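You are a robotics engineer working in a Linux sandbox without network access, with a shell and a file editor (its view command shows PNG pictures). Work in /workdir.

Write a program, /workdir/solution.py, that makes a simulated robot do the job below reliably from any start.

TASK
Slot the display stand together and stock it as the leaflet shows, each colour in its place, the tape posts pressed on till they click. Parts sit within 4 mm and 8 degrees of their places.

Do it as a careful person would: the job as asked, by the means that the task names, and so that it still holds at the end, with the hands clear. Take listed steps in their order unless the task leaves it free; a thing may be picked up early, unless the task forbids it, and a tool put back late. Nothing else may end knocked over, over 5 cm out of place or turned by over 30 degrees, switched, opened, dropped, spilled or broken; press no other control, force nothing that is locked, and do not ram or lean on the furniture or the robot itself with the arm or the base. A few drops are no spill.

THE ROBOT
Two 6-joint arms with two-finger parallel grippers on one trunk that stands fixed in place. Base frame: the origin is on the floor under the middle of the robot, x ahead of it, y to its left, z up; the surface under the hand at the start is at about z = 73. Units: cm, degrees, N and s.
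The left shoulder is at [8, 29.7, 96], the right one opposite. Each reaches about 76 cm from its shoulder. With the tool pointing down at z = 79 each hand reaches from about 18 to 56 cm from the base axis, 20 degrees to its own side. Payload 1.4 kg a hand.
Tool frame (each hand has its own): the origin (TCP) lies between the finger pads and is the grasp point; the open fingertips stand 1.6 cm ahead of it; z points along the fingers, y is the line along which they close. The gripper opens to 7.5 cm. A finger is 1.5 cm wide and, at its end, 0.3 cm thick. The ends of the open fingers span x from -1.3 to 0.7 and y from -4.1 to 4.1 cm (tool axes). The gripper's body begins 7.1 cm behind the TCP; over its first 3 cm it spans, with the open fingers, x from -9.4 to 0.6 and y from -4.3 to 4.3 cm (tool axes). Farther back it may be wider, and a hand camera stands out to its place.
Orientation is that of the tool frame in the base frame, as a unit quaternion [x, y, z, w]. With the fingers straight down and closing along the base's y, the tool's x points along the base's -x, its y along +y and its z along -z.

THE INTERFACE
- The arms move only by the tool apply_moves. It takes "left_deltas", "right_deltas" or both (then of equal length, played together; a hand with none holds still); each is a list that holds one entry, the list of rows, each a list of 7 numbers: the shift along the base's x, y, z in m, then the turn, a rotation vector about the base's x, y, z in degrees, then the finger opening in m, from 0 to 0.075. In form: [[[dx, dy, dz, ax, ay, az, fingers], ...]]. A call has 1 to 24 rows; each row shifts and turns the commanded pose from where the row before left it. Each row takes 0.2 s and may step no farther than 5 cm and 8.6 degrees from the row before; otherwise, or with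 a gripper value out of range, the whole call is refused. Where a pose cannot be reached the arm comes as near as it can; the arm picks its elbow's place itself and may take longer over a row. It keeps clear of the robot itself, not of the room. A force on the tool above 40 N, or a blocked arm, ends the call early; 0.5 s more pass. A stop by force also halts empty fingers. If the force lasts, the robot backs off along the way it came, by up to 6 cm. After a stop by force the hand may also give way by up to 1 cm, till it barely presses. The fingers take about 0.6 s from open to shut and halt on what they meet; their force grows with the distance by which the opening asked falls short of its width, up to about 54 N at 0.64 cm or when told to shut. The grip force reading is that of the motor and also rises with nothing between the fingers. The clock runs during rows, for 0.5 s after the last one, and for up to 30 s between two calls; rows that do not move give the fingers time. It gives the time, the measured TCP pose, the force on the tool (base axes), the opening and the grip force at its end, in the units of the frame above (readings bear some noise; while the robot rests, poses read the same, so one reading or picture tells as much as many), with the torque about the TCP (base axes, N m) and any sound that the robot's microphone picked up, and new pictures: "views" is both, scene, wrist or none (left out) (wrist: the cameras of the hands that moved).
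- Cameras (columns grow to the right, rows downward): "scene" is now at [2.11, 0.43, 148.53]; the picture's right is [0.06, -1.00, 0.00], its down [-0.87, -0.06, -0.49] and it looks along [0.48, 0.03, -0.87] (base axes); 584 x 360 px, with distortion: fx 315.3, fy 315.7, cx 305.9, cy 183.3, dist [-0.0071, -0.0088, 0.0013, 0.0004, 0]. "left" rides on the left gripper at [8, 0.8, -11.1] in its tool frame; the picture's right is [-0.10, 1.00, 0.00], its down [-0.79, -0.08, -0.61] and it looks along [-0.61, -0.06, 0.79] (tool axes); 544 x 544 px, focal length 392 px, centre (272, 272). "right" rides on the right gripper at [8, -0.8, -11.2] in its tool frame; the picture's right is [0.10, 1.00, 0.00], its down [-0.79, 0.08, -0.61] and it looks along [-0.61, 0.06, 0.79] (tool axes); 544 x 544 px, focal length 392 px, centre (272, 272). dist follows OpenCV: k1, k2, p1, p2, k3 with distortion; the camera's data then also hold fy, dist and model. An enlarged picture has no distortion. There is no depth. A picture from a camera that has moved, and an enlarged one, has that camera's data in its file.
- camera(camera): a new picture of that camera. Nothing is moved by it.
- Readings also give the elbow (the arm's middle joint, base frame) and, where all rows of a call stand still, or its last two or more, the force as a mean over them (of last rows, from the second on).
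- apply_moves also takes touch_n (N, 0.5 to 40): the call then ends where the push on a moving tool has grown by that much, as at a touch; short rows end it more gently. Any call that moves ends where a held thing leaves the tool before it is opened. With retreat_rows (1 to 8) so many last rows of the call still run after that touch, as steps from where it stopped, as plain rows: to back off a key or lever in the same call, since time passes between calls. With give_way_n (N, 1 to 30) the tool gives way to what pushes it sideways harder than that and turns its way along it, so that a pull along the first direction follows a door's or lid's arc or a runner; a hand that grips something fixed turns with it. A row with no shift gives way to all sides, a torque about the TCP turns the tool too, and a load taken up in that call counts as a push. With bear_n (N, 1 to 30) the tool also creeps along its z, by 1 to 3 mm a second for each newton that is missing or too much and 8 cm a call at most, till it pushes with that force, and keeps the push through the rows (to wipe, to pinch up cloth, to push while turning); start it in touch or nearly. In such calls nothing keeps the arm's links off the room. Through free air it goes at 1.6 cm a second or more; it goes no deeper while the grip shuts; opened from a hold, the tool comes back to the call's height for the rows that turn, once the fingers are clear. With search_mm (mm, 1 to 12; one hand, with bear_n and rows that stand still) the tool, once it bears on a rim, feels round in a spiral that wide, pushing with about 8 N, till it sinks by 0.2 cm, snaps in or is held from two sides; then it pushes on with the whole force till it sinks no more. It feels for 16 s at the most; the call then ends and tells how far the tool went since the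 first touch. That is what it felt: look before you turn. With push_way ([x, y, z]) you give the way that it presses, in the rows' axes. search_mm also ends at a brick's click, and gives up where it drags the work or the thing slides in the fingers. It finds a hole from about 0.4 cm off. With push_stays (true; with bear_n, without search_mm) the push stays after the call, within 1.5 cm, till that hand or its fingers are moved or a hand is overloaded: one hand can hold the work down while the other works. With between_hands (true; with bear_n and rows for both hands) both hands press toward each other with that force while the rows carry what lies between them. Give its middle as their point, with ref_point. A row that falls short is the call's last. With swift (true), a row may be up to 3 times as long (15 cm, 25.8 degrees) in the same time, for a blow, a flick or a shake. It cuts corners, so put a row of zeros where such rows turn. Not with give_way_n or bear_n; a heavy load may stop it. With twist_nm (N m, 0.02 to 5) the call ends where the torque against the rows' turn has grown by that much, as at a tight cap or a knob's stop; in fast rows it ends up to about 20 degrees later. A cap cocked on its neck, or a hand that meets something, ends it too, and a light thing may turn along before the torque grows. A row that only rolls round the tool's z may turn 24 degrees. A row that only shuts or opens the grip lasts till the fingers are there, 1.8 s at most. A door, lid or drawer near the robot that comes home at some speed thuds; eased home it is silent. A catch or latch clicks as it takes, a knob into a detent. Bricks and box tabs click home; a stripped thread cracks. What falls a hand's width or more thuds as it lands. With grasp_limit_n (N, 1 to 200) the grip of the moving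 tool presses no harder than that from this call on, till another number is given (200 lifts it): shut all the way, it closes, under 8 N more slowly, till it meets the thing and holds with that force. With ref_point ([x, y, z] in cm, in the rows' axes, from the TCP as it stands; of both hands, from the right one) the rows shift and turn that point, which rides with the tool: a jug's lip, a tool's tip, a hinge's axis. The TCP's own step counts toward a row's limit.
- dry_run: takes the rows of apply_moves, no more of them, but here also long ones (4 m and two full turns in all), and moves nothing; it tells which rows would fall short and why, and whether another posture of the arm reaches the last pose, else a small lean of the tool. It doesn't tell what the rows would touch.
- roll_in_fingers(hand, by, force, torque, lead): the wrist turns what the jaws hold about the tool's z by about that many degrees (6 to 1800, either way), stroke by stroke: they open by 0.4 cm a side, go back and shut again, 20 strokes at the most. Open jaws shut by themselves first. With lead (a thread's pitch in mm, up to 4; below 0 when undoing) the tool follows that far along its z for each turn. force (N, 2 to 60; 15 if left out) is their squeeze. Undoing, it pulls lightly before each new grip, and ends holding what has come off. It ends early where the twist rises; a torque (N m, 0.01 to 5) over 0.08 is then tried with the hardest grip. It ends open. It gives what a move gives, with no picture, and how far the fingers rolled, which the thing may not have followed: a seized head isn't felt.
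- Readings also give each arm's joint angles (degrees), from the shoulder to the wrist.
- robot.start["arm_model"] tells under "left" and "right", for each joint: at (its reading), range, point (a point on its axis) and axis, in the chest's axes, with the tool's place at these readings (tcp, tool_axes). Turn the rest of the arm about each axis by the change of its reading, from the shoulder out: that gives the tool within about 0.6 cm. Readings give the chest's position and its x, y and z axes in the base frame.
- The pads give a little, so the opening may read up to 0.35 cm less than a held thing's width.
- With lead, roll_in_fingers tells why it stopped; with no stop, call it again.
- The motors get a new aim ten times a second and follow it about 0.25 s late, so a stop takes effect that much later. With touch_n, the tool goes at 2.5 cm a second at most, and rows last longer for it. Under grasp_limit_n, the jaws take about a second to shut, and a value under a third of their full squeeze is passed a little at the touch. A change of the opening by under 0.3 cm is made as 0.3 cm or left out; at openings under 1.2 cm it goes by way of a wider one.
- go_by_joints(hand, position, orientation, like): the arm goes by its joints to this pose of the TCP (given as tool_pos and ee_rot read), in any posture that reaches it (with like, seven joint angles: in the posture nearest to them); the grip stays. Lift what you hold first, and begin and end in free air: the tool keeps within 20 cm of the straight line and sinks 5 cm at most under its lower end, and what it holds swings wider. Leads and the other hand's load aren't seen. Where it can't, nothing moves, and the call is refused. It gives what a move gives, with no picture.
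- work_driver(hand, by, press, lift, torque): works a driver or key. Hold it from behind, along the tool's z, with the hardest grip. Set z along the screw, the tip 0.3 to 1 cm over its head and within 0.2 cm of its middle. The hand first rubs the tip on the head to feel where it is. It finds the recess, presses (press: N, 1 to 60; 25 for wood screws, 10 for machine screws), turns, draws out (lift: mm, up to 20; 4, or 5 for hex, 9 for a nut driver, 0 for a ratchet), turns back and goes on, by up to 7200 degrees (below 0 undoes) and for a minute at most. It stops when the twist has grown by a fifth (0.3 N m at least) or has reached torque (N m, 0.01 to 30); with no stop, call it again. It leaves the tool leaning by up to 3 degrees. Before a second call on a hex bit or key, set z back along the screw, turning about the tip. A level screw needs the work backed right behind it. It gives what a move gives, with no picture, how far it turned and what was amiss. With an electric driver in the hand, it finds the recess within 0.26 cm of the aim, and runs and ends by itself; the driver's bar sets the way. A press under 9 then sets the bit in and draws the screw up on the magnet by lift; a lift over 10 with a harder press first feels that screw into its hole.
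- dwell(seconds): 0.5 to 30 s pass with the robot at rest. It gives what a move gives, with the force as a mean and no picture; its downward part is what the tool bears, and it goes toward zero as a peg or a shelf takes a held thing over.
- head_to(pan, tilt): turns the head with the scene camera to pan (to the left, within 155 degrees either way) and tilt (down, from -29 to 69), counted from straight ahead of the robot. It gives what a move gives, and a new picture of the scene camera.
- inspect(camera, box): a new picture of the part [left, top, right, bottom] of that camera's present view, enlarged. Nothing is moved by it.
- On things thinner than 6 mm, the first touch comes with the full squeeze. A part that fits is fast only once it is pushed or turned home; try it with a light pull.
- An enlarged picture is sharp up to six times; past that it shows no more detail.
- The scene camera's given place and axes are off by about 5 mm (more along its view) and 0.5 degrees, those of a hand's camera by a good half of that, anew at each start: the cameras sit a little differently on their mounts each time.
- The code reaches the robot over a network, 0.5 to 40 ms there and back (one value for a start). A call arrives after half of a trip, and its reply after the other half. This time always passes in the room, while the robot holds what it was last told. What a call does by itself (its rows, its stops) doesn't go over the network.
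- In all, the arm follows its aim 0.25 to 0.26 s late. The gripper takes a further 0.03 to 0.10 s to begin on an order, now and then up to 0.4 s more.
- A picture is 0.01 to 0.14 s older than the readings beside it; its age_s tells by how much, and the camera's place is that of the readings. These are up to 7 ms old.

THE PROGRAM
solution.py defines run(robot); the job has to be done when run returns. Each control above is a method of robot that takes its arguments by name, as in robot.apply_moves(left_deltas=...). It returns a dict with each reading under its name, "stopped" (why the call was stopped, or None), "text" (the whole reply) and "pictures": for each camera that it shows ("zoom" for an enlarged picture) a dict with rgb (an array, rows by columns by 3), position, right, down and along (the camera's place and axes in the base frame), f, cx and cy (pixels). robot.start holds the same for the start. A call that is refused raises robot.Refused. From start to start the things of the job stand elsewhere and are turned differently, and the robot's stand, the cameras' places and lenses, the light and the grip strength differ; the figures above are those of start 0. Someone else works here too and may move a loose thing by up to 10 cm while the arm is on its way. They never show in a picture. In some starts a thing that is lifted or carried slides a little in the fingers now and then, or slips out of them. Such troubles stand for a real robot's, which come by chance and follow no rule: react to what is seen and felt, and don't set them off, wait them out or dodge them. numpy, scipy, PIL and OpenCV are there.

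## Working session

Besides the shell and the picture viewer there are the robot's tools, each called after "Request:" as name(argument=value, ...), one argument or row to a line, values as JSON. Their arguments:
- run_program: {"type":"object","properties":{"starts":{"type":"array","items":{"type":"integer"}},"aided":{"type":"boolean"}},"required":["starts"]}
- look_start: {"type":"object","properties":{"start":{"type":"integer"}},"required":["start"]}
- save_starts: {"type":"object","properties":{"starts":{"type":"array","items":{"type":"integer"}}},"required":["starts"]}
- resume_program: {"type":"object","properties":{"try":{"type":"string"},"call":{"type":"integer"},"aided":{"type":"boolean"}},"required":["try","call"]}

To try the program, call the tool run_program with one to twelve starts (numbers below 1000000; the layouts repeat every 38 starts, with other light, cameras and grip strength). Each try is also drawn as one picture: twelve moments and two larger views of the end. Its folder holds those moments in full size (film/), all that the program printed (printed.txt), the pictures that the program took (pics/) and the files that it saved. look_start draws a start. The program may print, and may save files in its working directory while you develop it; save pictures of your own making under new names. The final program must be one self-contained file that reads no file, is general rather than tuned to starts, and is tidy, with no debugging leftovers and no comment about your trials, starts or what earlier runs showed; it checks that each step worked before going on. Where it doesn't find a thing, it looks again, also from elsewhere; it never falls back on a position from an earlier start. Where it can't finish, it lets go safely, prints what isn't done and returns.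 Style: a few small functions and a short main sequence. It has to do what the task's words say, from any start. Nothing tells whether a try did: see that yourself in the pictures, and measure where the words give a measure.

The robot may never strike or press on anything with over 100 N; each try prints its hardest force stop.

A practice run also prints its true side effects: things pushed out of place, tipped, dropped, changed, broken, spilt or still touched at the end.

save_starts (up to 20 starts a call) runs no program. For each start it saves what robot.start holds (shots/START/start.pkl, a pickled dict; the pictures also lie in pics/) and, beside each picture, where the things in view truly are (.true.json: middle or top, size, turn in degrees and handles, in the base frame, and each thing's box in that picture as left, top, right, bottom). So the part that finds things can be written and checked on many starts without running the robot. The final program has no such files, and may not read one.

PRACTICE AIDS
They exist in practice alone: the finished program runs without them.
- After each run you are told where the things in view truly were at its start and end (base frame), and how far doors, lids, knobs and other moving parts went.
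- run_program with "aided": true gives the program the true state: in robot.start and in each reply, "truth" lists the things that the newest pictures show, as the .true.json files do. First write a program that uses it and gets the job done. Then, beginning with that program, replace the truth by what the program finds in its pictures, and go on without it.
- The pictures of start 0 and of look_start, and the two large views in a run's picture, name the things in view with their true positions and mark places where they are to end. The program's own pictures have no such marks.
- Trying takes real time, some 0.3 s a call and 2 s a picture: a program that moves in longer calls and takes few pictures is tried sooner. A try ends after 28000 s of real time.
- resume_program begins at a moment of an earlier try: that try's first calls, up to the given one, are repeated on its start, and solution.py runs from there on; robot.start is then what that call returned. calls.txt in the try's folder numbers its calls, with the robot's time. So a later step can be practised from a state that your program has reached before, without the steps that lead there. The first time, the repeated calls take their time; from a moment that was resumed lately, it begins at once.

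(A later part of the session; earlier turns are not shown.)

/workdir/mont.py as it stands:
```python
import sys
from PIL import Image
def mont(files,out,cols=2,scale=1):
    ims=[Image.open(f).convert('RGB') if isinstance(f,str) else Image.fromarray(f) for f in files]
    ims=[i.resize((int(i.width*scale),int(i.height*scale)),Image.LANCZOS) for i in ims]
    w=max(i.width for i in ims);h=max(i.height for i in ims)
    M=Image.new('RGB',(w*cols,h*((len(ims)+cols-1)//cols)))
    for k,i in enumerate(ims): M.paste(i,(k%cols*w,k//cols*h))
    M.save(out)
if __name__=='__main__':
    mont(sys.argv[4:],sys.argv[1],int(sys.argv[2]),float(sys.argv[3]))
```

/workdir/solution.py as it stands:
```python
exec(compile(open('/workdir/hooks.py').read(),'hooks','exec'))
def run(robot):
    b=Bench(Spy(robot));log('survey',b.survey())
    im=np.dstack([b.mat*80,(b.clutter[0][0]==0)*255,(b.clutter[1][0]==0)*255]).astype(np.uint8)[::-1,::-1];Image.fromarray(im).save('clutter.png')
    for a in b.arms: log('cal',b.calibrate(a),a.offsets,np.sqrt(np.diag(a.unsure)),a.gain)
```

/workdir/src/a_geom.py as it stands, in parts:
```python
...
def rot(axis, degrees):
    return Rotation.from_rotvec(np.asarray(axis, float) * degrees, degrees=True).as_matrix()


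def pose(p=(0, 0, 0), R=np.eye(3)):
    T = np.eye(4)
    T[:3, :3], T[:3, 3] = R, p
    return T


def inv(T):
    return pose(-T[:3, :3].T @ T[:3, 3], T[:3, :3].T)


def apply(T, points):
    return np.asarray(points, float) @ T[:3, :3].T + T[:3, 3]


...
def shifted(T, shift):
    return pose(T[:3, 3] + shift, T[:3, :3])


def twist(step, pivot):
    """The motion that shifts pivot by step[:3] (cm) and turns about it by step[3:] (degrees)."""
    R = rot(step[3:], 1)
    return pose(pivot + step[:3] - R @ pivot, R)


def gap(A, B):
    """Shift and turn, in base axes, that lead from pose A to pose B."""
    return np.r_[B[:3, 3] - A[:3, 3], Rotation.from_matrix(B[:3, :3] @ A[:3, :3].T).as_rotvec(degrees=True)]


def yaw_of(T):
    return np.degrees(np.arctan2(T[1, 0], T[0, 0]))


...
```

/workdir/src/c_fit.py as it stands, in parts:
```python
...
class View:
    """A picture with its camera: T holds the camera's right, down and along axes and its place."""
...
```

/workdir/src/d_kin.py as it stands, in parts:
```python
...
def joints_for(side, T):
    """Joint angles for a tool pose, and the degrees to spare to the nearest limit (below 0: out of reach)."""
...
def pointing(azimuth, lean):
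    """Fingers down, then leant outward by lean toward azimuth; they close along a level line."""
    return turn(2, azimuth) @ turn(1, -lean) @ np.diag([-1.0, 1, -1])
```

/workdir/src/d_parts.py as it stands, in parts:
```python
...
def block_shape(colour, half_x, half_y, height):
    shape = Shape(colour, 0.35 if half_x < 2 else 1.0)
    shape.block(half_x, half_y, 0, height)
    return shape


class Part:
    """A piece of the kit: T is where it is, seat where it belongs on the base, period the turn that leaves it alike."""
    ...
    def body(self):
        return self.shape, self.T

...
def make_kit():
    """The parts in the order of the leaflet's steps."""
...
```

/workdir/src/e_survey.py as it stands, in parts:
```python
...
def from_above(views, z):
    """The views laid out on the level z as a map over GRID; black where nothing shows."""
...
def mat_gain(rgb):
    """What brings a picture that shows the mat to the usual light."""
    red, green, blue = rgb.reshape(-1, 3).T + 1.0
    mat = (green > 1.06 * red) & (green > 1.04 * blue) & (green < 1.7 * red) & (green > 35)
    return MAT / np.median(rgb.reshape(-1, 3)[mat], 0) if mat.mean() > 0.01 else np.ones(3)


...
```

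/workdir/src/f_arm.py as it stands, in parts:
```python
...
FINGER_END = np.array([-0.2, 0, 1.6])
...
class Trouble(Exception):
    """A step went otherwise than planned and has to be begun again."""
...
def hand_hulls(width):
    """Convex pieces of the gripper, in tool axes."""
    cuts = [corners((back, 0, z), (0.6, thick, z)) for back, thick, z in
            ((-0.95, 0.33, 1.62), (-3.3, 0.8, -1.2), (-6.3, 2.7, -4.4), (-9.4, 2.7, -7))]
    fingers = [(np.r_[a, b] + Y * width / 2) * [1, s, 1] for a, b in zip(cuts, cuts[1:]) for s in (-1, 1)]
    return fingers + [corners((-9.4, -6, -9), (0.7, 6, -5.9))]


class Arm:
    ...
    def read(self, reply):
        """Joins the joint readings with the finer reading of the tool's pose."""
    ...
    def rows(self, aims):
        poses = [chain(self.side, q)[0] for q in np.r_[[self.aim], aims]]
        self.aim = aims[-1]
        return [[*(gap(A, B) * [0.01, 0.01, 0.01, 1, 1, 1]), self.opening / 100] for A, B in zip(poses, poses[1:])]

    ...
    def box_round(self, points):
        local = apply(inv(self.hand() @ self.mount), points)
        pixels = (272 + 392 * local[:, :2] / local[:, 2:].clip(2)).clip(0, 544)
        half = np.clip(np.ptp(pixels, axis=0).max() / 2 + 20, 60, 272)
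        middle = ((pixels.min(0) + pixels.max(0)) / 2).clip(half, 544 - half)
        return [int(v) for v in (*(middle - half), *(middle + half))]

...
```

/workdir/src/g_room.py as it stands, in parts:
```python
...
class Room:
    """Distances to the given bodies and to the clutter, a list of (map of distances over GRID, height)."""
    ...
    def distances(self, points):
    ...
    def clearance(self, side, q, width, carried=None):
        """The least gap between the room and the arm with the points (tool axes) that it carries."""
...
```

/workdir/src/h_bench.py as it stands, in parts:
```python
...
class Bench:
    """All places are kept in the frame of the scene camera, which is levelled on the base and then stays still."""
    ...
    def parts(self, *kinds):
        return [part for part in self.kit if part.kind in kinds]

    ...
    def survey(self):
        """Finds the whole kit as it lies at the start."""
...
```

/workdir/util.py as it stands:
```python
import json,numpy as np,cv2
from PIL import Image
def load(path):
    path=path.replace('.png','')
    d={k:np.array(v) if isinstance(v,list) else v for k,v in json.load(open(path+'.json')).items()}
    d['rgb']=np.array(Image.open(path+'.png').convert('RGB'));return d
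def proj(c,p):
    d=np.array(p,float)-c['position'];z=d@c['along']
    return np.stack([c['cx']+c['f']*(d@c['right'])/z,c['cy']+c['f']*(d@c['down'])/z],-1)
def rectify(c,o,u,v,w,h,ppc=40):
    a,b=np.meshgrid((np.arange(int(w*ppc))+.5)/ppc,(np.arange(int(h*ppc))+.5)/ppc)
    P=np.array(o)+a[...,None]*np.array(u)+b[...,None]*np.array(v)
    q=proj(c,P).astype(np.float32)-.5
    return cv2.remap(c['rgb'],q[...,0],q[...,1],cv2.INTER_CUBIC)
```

```bash
cd /workdir && cat runs/016_start0/log.txt; grep -h -E "sight|cal|fingertips|survey|short [1-9]" runs/016_start21/log.txt runs/016_start29/log.txt | grep -v '>' | cut -c1-210; R=runs/016_start0; python3 mont.py pics/m.png 3 0.9 $R/fit/004.jpg $R/fit/006.jpg $R/fit/007.jpg $R/clutter.png runs/016_start21/clutter.png runs/016_start29/clutter.png
```

```text
[12 4s]   fit1 level m=0.98 n=654 move [ 0.32  0.08 -0.67 -0.27  0.45 -0.08] sd [0.03 0.01 0.05 0.18 0.12 0.08]
[12 7s]   fit2 find_rack m=0.84 n=417 move [0.01 0.01 0.   0.03 0.   0.08] sd [0.02 0.02 0.   0.12 0.   0.09]
[12 7s]   fit3 find_rack m=0.86 n=417 move [0.01 0.01 0.   0.04 0.   0.12] sd [0.02 0.02 0.   0.12 0.   0.09]
[12 12s] survey True
[12 12s]   route left [[26.0, 27.0, 101.0]] short -0.1 0.0s
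[13 14s] > find_fingertips left
[14 14s] < find_fingertips (False, array([  8.02,   0.95, -11.2 ]))
[14 14s]   route left [[26.0, 27.0, 101.0]] short -0.1 0.0s
[15 15s] > find_fingertips left
[16 15s] < find_fingertips (False, array([  8.02,   0.95, -11.2 ]))
[16 15s]   route left [[26.0, 27.0, 101.0]] short -0.1 0.0s
[17 16s] > find_fingertips left
[18 17s] < find_fingertips (False, array([  8.02,   0.95, -11.2 ]))
[18 17s]   route left [[26.0, 27.0, 101.0]] short -0.1 0.0s
[19 18s] > find_fingertips left
[20 18s] < find_fingertips (False, array([  8.02,   0.95, -11.2 ]))
[20 18s]   route left [[32.0, 16.0, 94.0]] short -0.1 0.0s
[23 20s]   fit4 sight m=0.83 n=1393 move [ 1.33  1.37 -0.   -0.17  1.07  0.27] sd [0.03 0.03 0.03 0.07 0.1  0.03]
[23 20s]   route left [[35.0, 28.0, 94.0]] short -0.1 0.0s
[25 22s]   fit5 sight m=0.85 n=1466 move [ 0.26  0.1  -0.11 -0.46  0.3   0.18] sd [0.03 0.02 0.04 0.06 0.08 0.03]
[25 22s]   route left [[30.0, 9.0, 94.0]] short -0.1 0.0s
[27 23s]   fit6 sight m=0.88 n=1493 move [-0.04  0.15  0.16  0.24 -0.05  0.24] sd [0.03 0.03 0.02 0.07 0.08 0.03]
[27 23s]   route left [[15.0, 53.0, 100.0]] short -0.1 0.0s
[28 24s] cal True [ 0.51 -0.39  0.13 -0.61  0.35  0.09  0.06 -0.23 -0.   -0.23  0.    0.09 -1.35 -0.99 -0.1 ] [0.44 0.44 0.53 0.56 0.27 0.61 0.15 0.16 0.18 0.26 0.26 0.46 0.27 0.31 0.24] [1.22 1.3  1.28]
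[28 24s]   route right [[26.0, -27.0, 101.0]] short -0.1 0.0s
[29 25s] > find_fingertips right
[30 26s] < find_fingertips (False, array([  7.95,  -0.8 , -11.16]))
[30 26s]   route right [[26.0, -27.0, 101.0]] short -0.1 0.0s
[31 26s] > find_fingertips right
[32 27s] < find_fingertips (False, array([  7.95,  -0.8 , -11.16]))
[32 27s]   route right [[26.0, -27.0, 101.0]] short -0.1 0.0s
[33 28s] > find_fingertips right
[34 28s] < find_fingertips (False, array([  7.95,  -0.8 , -11.16]))
[34 28s]   route right [[26.0, -27.0, 101.0]] short -0.1 0.0s
[35 29s] > find_fingertips right
[36 29s] < find_fingertips (False, array([  7.95,  -0.8 , -11.16]))
[36 29s]   route right [[32.0, -10.0, 94.0]] short -0.1 0.0s
[39 31s]   fit7 sight m=0.90 n=1641 move [ 1.16  1.54  0.05  0.24 -0.7  -0.5 ] sd [0.03 0.03 0.03 0.07 0.09 0.04]
[39 31s]   route right [[34.0, -18.0, 94.0]] short -0.1 0.0s
[41 33s]   fit8 sight m=0.88 n=1615 move [ 0.21 -0.12 -0.12 -0.16  0.33 -0.37] sd [0.04 0.03 0.03 0.07 0.08 0.04]
[41 33s]   route right [[30.0, 1.0, 94.0]] short -0.1 0.0s
[43 34s]   fit9 sight m=0.90 n=1759 move [-0.02 -0.01  0.21 -0.03 -0.42 -0.28] sd [0.03 0.03 0.03 0.06 0.08 0.03]
[43 34s]   route right [[15.0, -51.0, 100.0]] short -0.1 0.0s
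[45 36s] cal True [-0.33 -0.21  0.4   0.6  -0.54 -0.88  0.02 -0.01 -0.    0.08 -0.2  -0.15 -0.87 -1.07 -0.02] [0.43 0.42 0.54 0.55 0.28 0.61 0.15 0.16 0.18 0.27 0.27 0.46 0.28 0.31 0.24] [0.98 1.14 1.14]
[7 10s] survey True
[9 12s] < find_fingertips (False, array([  8.1 ,   0.94, -11.24]))
[11 13s] < find_fingertips (False, array([  8.1 ,   0.94, -11.24]))
[13 14s] < find_fingertips (False, array([  8.1 ,   0.94, -11.24]))
[15 15s] < find_fingertips (False, array([  8.1 ,   0.94, -11.24]))
[18 18s]   fit4 sight m=0.86 n=1383 move [-0.37  0.08 -0.03 -0.09 -1.06 -1.62] sd [0.03 0.03 0.03 0.06 0.09 0.04]
[20 19s]   fit5 sight m=0.88 n=1543 move [ 0.11  0.3   0.13  0.41 -0.17  0.18] sd [0.03 0.02 0.03 0.06 0.08 0.04]
[22 20s]   fit6 sight m=0.85 n=1435 move [-0.02 -0.01  0.07  0.01 -0.16  0.2 ] sd [0.03 0.03 0.03 0.06 0.09 0.04]
[24 22s] cal True [-0.42  0.07  0.2   0.85 -0.55  0.92 -0.15 -0.02  0.    0.02 -0.04 -0.15  0.58 -0.28  0.03] [0.45 0.42 0.51 0.56 0.26 0.62 0.15 0.16 0.18 0.24 0.25 0.46 0.26 0.28 0.23] [0.99 1.06 1.07]
[26 23s] < find_fingertips (False, array([  7.97,  -0.75, -11.15]))
[28 24s] < find_fingertips (False, array([  7.97,  -0.75, -11.15]))
[30 25s] < find_fingertips (False, array([  7.97,  -0.75, -11.15]))
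[32 27s] < find_fingertips (False, array([  7.97,  -0.75, -11.15]))
[35 29s]   fit7 sight m=0.91 n=1580 move [-0.36  0.27  0.69  0.16  0.39  3.2 ] sd [0.03 0.03 0.03 0.07 0.08 0.03]
[37 30s]   fit8 sight m=0.89 n=1677 move [ 0.06 -0.33 -0.11 -0.31  0.07 -0.41] sd [0.03 0.03 0.03 0.06 0.08 0.04]
[39 31s]   fit9 sight m=0.88 n=1493 move [-0.04  0.19  0.28 -0.06 -0.11  0.03] sd [0.03 0.04 0.03 0.07 0.08 0.04]
[41 33s] cal True [-0.67  0.4   0.43 -0.47  0.06  1.93 -0.22 -0.03  0.16  0.19 -0.25  0.35 -0.06 -0.17 -0.2 ] [0.45 0.41 0.52 0.56 0.27 0.62 0.15 0.16 0.18 0.26 0.26 0.46 0.27 0.29 0.24] [1.05 1.22 1.28]
[9 10s] survey True
[11 12s] < find_fingertips (False, array([  7.98,   0.95, -11.19]))
[13 13s] < find_fingertips (False, array([  7.98,   0.95, -11.19]))
[15 15s] < find_fingertips (False, array([  7.98,   0.95, -11.19]))
[17 16s] < find_fingertips (False, array([  7.98,   0.95, -11.19]))
[20 18s]   fit4 sight m=0.88 n=1212 move [ 0.64 -0.56 -0.17 -1.49 -0.05  2.68] sd [0.03 0.03 0.03 0.07 0.1  0.04]
[22 19s]   fit5 sight m=0.84 n=1378 move [ 0.15  0.05 -0.01 -0.14  0.03  0.26] sd [0.03 0.02 0.04 0.07 0.08 0.04]
[24 20s]   fit6 sight m=0.87 n=1323 move [-0.06  0.17  0.11  0.12 -0.12  0.39] sd [0.03 0.03 0.03 0.06 0.09 0.03]
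[26 21s] cal True [ 0.24 -0.15  0.11  0.24  0.97 -2.3   0.08 -0.07 -0.03 -0.06 -0.01  0.43 -0.48  0.23  0.01] [0.4  0.43 0.58 0.54 0.3  0.59 0.15 0.16 0.18 0.28 0.27 0.46 0.26 0.37 0.26] [1.03 1.17 1.14]
[28 22s] < find_fingertips (False, array([  7.95,  -0.8 , -11.15]))
[30 23s] < find_fingertips (False, array([  7.95,  -0.8 , -11.15]))
[32 24s] < find_fingertips (False, array([  7.95,  -0.8 , -11.15]))
[34 26s] < find_fingertips (False, array([  7.95,  -0.8 , -11.15]))
[37 27s]   fit7 sight m=0.91 n=1606 move [ 0.31 -0.83 -0.18  0.98  1.02  1.17] sd [0.04 0.06 0.04 0.12 0.09 0.05]
[39 28s]   fit8 sight m=0.91 n=1619 move [ 0.08 -0.27  0.01  0.07 -0.02 -0.47] sd [0.04 0.06 0.04 0.11 0.09 0.05]
[41 29s]   fit9 sight m=0.91 n=1626 move [ 0.02 -0.14  0.01  0.03 -0.03 -0.29] sd [0.04 0.06 0.04 0.11 0.09 0.05]
[43 29s] cal True [ 0.44 -0.11 -0.07 -0.05  0.93  1.03  0.04  0.08 -0.03  0.3  -0.14  0.14 -0.33  0.77  0.02] [0.51 0.47 0.6  0.63 0.48 0.65 0.19 0.2  0.19 0.46 0.46 0.47 0.32 0.38 0.26] [1.14 1.33 1.4 ]
```

View /workdir/pics/m.png

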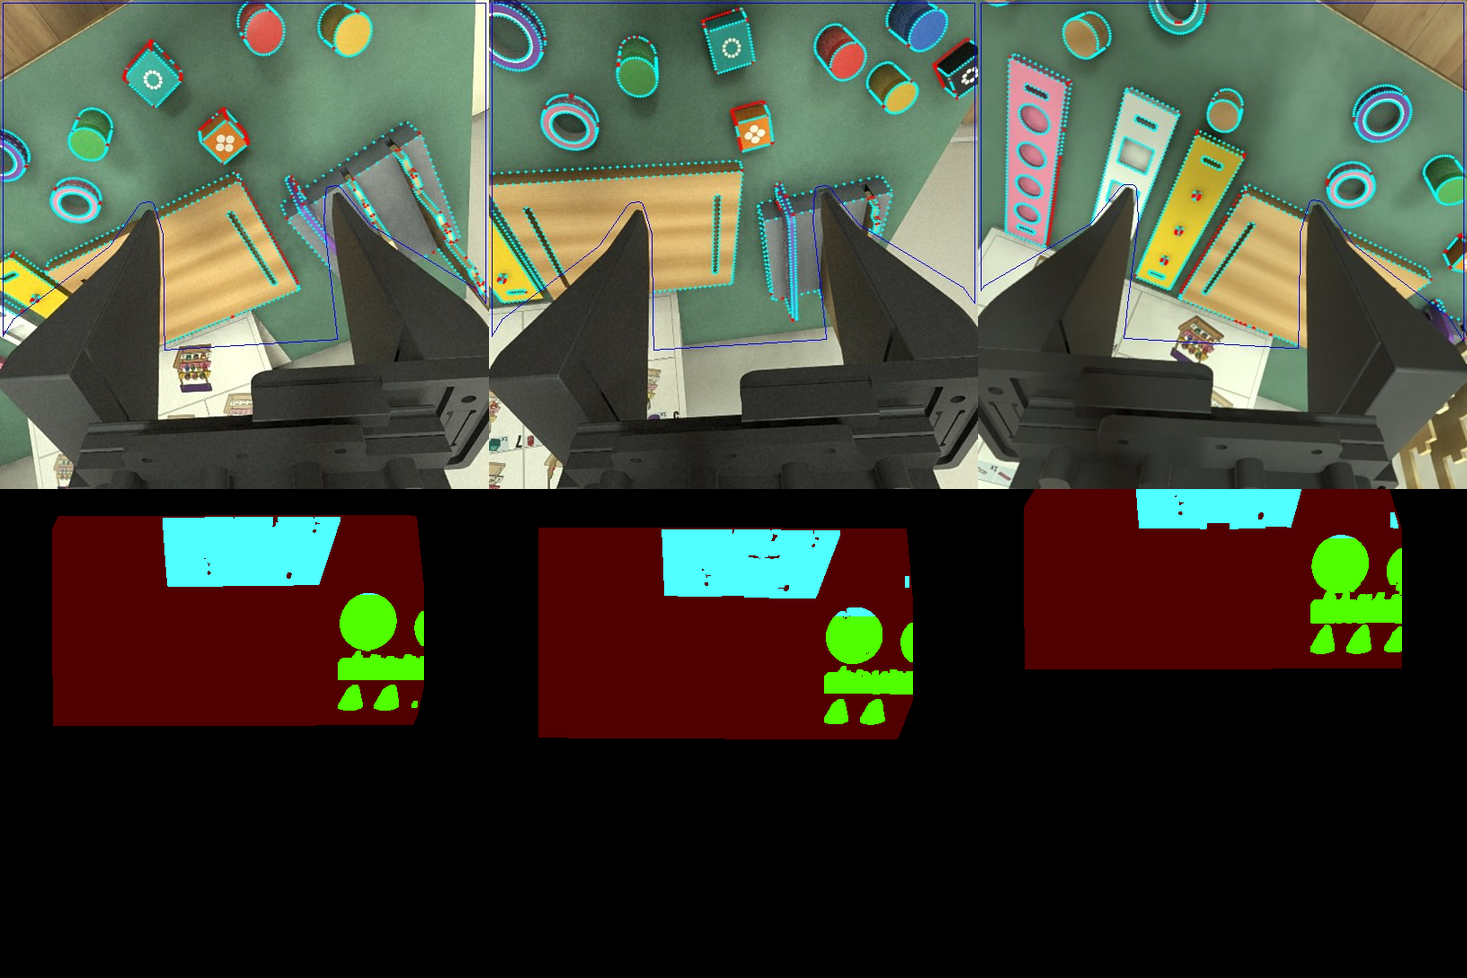

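```bash
cd /workdir && sed -i 's|max() / 2 + 20, 60, 272)|max() / 2 + 32, 60, 272)|; s|corners((-9.4, -6, -9), (0.7, 6, -5.9))|corners((-9.4, -6, -9), (0.7, 6, -6.6))|' src/f_arm.py && cat > src/i_plan.py <<'E'
# ---------------------------------------------------------------- choosing grasps and places

GRIPS = {"side": [(2.4, 0, 4.6)], "header": [(0, 0, 3.1), (-3, 0, 3.1), (-6, 0, 3.1)], "shelf": [(0, 0, 0.05)],
         "post": [(0, 0, 0.6)], "roll": [(0, 0, 0.25)], "jar": [(0, 0, 1.6)], "stamp": [(0, 0, 0.95)]}
SMALL = ("post", "roll", "jar", "stamp")


def grasp_at(low_tip, lean):
    """The tool's pose with the fingers' ends at this point, their lower corner at its height."""
    R = pointing(0, lean)
    return pose(low_tip + 0.7 * np.sin(np.radians(lean)) * Z - R @ FINGER_END, R)


def turns(part):
    return [pose(R=rot(Z, angle)) for angle in range(0, 360, part.period or 15)]


def ease(arm, T, rise, width, room):
    """1 for a tool pose that is well in reach and clear of the room, below 0 for one that can't be had."""
    q, spare = joints_for(arm.side, T)
    spare = min(spare, joints_for(arm.side, shifted(T, rise * Z))[1]) - 3
    if spare < 0:
        return spare / 25
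    return min(1, spare / 25, room.clearance(arm.side, q, width) / 0.9) + spare / 500


class Plan:
    """The best way for one of the arms to take a part from start and to put it at goal."""

    def __init__(self, arms, part, start, goal, room_start, room_goal):
        self.worth, width = -np.inf, 2 * part.high[1]
        for arm, tip, lean in itertools.product(arms, GRIPS[part.kind], range(10, 60, 5)):
            grasp, ends = grasp_at(tip, lean), []
            for T, spare, room in ((goal, 0.7, room_goal), (start, 1.5, room_start)):
                if not ends or ends[0][0] > self.worth:
                    ends.append(max(((ease(arm, T @ turn @ grasp, 3.5, width + spare, room), index)
                                     for index, turn in enumerate(turns(part)))))
            worth = min(ends)[0] + 0.1 * max(ends)[0] * (min(ends)[0] > 0) - lean / 250 - abs(tip[0]) / 40
            if len(ends) == 2 and worth > self.worth:
                self.worth, self.arm, self.grasp = worth, arm, grasp
                self.turn_goal, self.turn_start = (turns(part)[index] for _, index in ends)


def plan_ahead(bench, part, start, site):
    """The plan for the part once its turn has come, with the base at site."""
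    number = bench.kit.index(part)
    bodies = [(other.shape, site @ other.seat) for other in bench.kit[:number]]
    bodies += [other.body() for other in bench.kit[number + 1:] + [bench.rack]
               if part.kind in SMALL or other.kind not in SMALL]
    room = Room(bodies, bench.clutter)
    return Plan(bench.arms, part, start, site @ part.seat, room, room)


def base_track(start, end, corner):
    """Poses of the base on its way, straight or first toward the robot and then sideways."""
    stops = [start] + [shifted(start, X * (end[0, 3] - start[0, 3]))] * corner + [end]
    return [twist(gap(A, B) * share, A[:3, 3]) @ A for A, B in zip(stops, stops[1:])
            for share in np.linspace(0, 1, int(np.linalg.norm(gap(A, B))) + 2)[1:]]


def in_the_way(part, track):
    """Whether the base, or the hands that draw it, would come too near."""
    local = np.array([apply(inv(T), part.T[:3, 3]) for T in track])
    return np.linalg.norm((abs(local[:, :2]) - [10, 12]).clip(0), axis=1).min() < part.high[0] + 2.2


def choose_track(bench):
    """Where to draw the base so that the arms can fit all the big parts, with little to clear away."""
    start, rim = bench.base.T, bench.base.shape.rows[:, 0] * [1, 1, 0] + 0.5 * Z
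    room = bench.room([bench.base] + bench.parts(*SMALL))
    wanted = min(1.8, room.distances(apply(start, rim)).min() - 0.3)
    edge = GRID[..., 0][bench.mat[:, len(GRID[0]) // 2] > 0].min()
    options = [(0.0, [start])]
    for x, y, yaw, corner in itertools.product(np.arange(35, 52, 2.0), range(-12, 13, 2), (-10, 0, 10), (0, 1)):
        track = base_track(start, pose((x, y, TABLE), rot(Z, yaw)), corner)
        overhang = edge - apply(track[-1], rim)[:, 0].min()
        if overhang < 3.5 and room.distances(np.concatenate([apply(T, rim[::3]) for T in track[::-2]])).min() > wanted:
            moved = sum(in_the_way(part, track) for part in bench.parts(*SMALL))
            options.append((0.15 + 0.03 * moved + 0.06 * max(overhang, 0) + abs(yaw) / 200 + 0.02 * corner, track))
    best, chosen = -np.inf, None
    for cost, track in sorted(options, key=lambda option: option[0]):
        worth = 0.7
        for part in (bench.header, bench.kit[1], bench.kit[5], bench.kit[2]):
            if worth - cost > best:
                worth = min(worth, plan_ahead(bench, part, part.T, track[-1]).worth)
        if worth - cost > best:
            best, chosen = worth - cost, track
    return chosen


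def plan_aside(bench, part, track):
    """A plan that brings a small part to a free spot from which it can be fitted later, and that spot."""
    room = bench.room([part])
    inside = CELL * cv2.distanceTransform(bench.mat, cv2.DIST_L2, 5)
    spots = GRID[::4, ::4][inside[::4, ::4] > 3.5]
    spots = np.c_[spots, np.full(len(spots), TABLE)]
    free = np.minimum(room.distances(spots + 0.5 * Z), Room([(bench.base.shape, T) for T in track], []).distances(spots) - 1.2)
    cost = 0.03 * np.linalg.norm(spots - track[-1][:3, 3] + 8 * X, axis=1) - free.clip(max=part.high[0] + 3.5)
    best = None
    for _ in range(25):
        spot = pose(spots[cost.argmin()], track[-1][:3, :3])
        if free[cost.argmin()] < part.high[0] + 1.6:
            break
        cost[np.linalg.norm(spots - spot[:3, 3], axis=1) < 3] = np.inf
        plan = Plan(bench.arms, part, part.T, spot, room, room)
        worth = min(plan.worth, plan_ahead(bench, part, spot, track[-1]).worth)
        if best is None or worth > best[0] + 0.05:
            best = worth, plan, spot
        if worth > 0.2:
            break
    if best is None or best[1].worth < -0.15:
        raise Trouble("no free spot")
    return best[1:]
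E
sed -i '1i import itertools\n' src/a_geom.py
cat > t16.py <<'E'
exec(open('dev.py').read())
class FakeArm:
    def __init__(s,side): s.side=side;s.held=None;s.name='left' if side>0 else 'right'
def fake(s):
    b=Bench.__new__(Bench);b.kit=make_kit();b.base,b.header=b.kit[0],b.kit[-1]
    b.rack=Part("rack", block_shape((105, 120, 112), 9, 7.5, 3), 180);b.arms=[FakeArm(1),FakeArm(-1)]
    pic=load(f'runs/014_start{s}/pics/003_scene.png');b.gain=mat_gain(from_above([View(pic)],TABLE));b.eye=View(pic,b.gain)
    vs=[View(load(f),b.gain) for f in sorted(glob.glob(f'runs/014_start{s}/pics/*zoom.png'))]
    b.whole_table=lambda:vs;b.survey();del b.whole_table
    return b
def lean(p): return round(np.degrees(np.arccos(-p.grasp[2,2])))
if __name__=='__main__':
  for s in map(int,sys.argv[1:]):
    b=fake(s);t=time.time();tr=choose_track(b);S=tr[-1]
    print(s,'base',b.base.T[:2,3],'->',S[:2,3],round(yaw_of(S)),'len',len(tr),f'{time.time()-t:.0f}s')
    ps=sorted(b.parts('post'),key=lambda p:-p.T[1,3]);Ts=[p.T for p in ps]
    for p,T in zip(b.parts('post'),Ts): p.T=T
    o=[]
    for p in b.parts(*SMALL):
        if (len(tr)>1 and in_the_way(p,tr)) or plan_ahead(b,p,p.T,S).worth<0.05:
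            try:
                pl,spot=plan_aside(b,p,tr);o.append(f'{p.name} {p.T[:2,3].round(0)}->{spot[:2,3]} {pl.worth:.2f}');p.T=spot
            except Trouble as e: o.append(f'{p.name} FAIL')
    print('  ','; '.join(o),f'{time.time()-t:.0f}s')
    print('  ',' '.join(f'{p.name[:2]}{p.kind[:2]}:{pl.worth:.2f}{pl.arm.name[0]}{lean(pl)}' for p in b.kit[1:] for pl in [plan_ahead(b,p,p.T,S)]))
E
(python3 t16.py 3 5 8 14 21 > o1.txt 2>&1 &) ; python3 t16.py 27 29 30 32 37; sleep 20; cat o1.txt
```

```text
27 base [44.95  8.77] -> [41. 10.] 0 len 5 2s
   left post [31.  6.]->[24. 18.] 1.10; green jar [34. 25.]->[24. 32.] 0.97; orange stamp [28. 12.]->[25. 12.] 1.14 5s
   risi:1.04l25 lesi:1.04l20 whsh:1.11r15 pish:1.05r30 yesh:1.03l35 lepo:0.78l10 mipo:0.80l30 ripo:0.79l35 tero:0.41l30 piro:0.41l30 puro:0.41l25 reja:1.14l15 goja:1.05r40 grja:0.97r50 blja:1.00l15 orst:0.55l15 blst:0.55l15 test:0.55l15 hehe:0.74l55
29 base [66.17  5.02] -> [47.  8.] 0 len 20 3s
   left post [49. -2.]->[53. 36.] 1.08; purple roll [41. 12.]->[ 44. -16.] 1.07; red jar [49. 21.]->[44. 26.] 1.16; blue jar [50.  5.]->[ 49. -25.] 1.06; orange stamp [48. 14.]->[54. 25.] 1.12 9s
   risi:0.40l55 lesi:0.53l55 whsh:1.02r40 pish:1.01r40 yesh:0.36r50 lepo:0.79l30 mipo:0.72l50 ripo:0.73r35 tero:0.34l45 piro:0.31r40 puro:0.35l45 reja:1.13l15 goja:1.06l35 grja:1.06r35 blja:1.08r35 orst:0.56l15 blst:0.55l25 test:0.54l15 hehe:-0.37l55
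30 base [ 51.58 -10.15] -> [ 35. -10.] 0 len 17 4s
   left post [36.  2.]->[33. 11.] 1.17; middle post [ 30. -18.]->[39. 14.] 1.07; green jar [ 30. -11.]->[40. 21.] 1.13; blue jar [ 37. -15.]->[ 29. -45.] 1.15; orange stamp [38. -6.]->[29. 15.] 1.12; black stamp [31. -6.]->[ 59. -50.] 0.56 9s
   risi:0.58l55 lesi:1.02l25 whsh:1.03r10 pish:1.13r10 yesh:1.12r10 lepo:0.80r25 mipo:0.80r25 ripo:0.80r10 tero:0.41r10 piro:0.43r10 puro:0.43r10 reja:1.11l20 goja:1.04r35 grja:1.00r40 blja:1.02r15 orst:0.54l15 blst:0.30r30 test:0.52r15 hehe:0.81l50
32 base [55.91 -5.63] -> [41. -6.] 0 len 15 4s
   left post [41. -1.]->[ 33. -25.] 1.14; teal roll [ 40. -21.]->[45. 14.] 1.03; purple roll [ 37. -13.]->[ 39. -24.] 1.18; gold jar [40.  6.]->[34. 26.] 1.15; green jar [36. -7.]->[ 33. -40.] 1.15; blue jar [31.  1.]->[34. 15.] 1.17; orange stamp FAIL 22s
   risi:0.89l55 lesi:1.00l30 whsh:1.11r15 pish:1.10r15 yesh:1.08r20 lepo:0.78r25 mipo:0.79r25 ripo:0.80r30 tero:0.38l35 piro:0.41r30 puro:0.41r10 reja:1.11l15 goja:1.01l40 grja:1.04r35 blja:1.05r35 orst:0.04r55 blst:0.53l15 test:0.49l15 hehe:0.77l55
37 base [62.04  4.86] -> [43.  4.] 0 len 20 3s
   left post [41. -6.]->[40. 23.] 1.11; purple roll [48. -1.]->[44. 36.] 1.09; red jar [41. 15.]->[ 45. -26.] 1.05; green jar [49.  7.]->[ 40. -29.] 1.05; orange stamp [47. 14.]->[47. 28.] 1.16; teal stamp FAIL 10s
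   risi:0.93l45 lesi:0.93l45 whsh:1.06r30 pish:1.07r30 yesh:1.01r40 lepo:0.80l30 mipo:0.75r30 ripo:0.77r30 tero:0.37l35 piro:0.37l40 puro:0.37l30 reja:1.05r30 goja:1.05l35 grja:1.06r35 blja:1.02l40 orst:0.56l15 blst:0.55l15 test:-0.42r10 hehe:0.79l55
3 base [52.7   9.18] -> [37. 10.] 0 len 16 3s
   teal roll [34. 11.]->[31. -9.] 1.14; purple roll [29. -2.]->[30. 30.] 1.13; red jar [38. 23.]->[39. 35.] 1.17; green jar [33. 23.]->[ 30. -22.] 1.04; orange stamp [45. 25.]->[37. 41.] 1.14 6s
   risi:0.95l40 lesi:0.94l40 whsh:1.12r10 pish:1.09r20 yesh:1.03r35 lepo:0.79l30 mipo:0.75r30 ripo:0.78r30 tero:0.42l10 piro:0.36r30 puro:0.41l30 reja:1.14l15 goja:1.06l35 grja:1.04l35 blja:1.02l35 orst:0.54l15 blst:0.54l15 test:0.56l15 hehe:0.81l45
5 base [62.03 -9.82] -> [43. -6.] 0 len 20 4s
   left post [43. -1.]->[45. 13.] 1.13; middle post [ 41. -11.]->[43. 22.] 1.07; pink roll [ 47. -11.]->[ 40. -43.] 1.15; purple roll FAIL; red jar [40.  6.]->[ 40. -32.] 1.11; green jar [41. -6.]->[ 44. -49.] 1.16; orange stamp FAIL; black stamp FAIL; teal stamp FAIL 19s
   risi:0.86l55 lesi:0.96l40 whsh:0.92r25 pish:1.05r30 yesh:1.06r25 lepo:0.77l30 mipo:0.74l35 ripo:0.80r30 tero:0.38r30 piro:0.40r30 puro:-0.15r15 reja:1.10r15 goja:1.04r35 grja:1.07r35 blja:0.98l50 orst:-0.21r50 blst:-0.31r10 test:-0.22l10 hehe:0.56l55
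8 base [46.4  10.62] -> [35. 12.] 0 len 12 4s
   left post [33. 20.]->[24. 30.] 0.99; middle post [33.  7.]->[40. 37.] 1.18; gold jar [28.  4.]->[62. 19.] 1.03; black stamp [26. 20.]->[68. 22.] 0.41; teal stamp [22. 14.]->[24. 41.] 1.00 7s
   risi:1.03l25 lesi:1.02l20 whsh:1.12r10 pish:1.08r20 yesh:1.05l30 lepo:0.70r50 mipo:0.81l10 ripo:0.76r30 tero:0.41l25 piro:0.40l30 puro:0.42l10 reja:1.14l15 goja:0.93l40 grja:1.02l35 blja:1.04l35 orst:0.52l15 blst:0.39l40 test:0.53l15 hehe:0.83l45
14 base [60.58 -3.69] -> [43.  0.] 0 len 19 4s
   left post [45. -9.]->[ 40. -33.] 1.16; purple roll [ 39. -12.]->[52. 27.] 1.08; gold jar FAIL; orange stamp FAIL 26s
   risi:0.88l55 lesi:0.88l55 whsh:1.06r30 pish:1.07r25 yesh:1.03r35 lepo:0.74r35 mipo:0.77r30 ripo:0.79r30 tero:0.35r35 piro:0.38r30 puro:0.36l35 reja:1.12l15 goja:-0.12r20 grja:1.02r35 blja:1.00l45 orst:0.16l55 blst:0.54l15 test:0.53l15 hehe:0.70l55
21 base [44.34  2.81] -> [43.  6.] 0 len 4 2s
   gold jar [37. 19.]->[26. -3.] 1.17 4s
   risi:1.01l25 lesi:1.09l10 whsh:1.13r10 pish:1.07r25 yesh:0.99r45 lepo:0.80l30 mipo:0.74l45 ripo:0.77r35 tero:0.31r40 piro:0.40l30 puro:0.38l30 reja:0.43l30 goja:1.05l35 grja:0.86l15 blja:1.10r35 orst:0.55l15 blst:0.55l15 test:0.51l15 hehe:0.72l55
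```

```bash
cd /workdir && ls && wc -l src/*.py hooks.py dev.py solution.py
```

```text
__pycache__
build.py
dev.py
hooks.py
kin.py
kin0.py
mont.py
o1.txt
old_arm_test.py
pics
plot.py
runs
shots
solution.py
src
start0
summ.py
t1.py
t10.py
t11.py
t12.py
t13.py
t14.py
t15.py
t16.py
t2.py
t3.py
t4.py
t5.py
t6.py
t7.py
t8.py
t9.py
util.py
   60 src/a_geom.py
  222 src/c_fit.py
   55 src/d_kin.py
  100 src/d_parts.py
   74 src/e_survey.py
  185 src/f_arm.py
   93 src/g_room.py
  127 src/h_bench.py
  113 src/i_plan.py
   44 hooks.py
   25 dev.py
    5 solution.py
 1103 total
```

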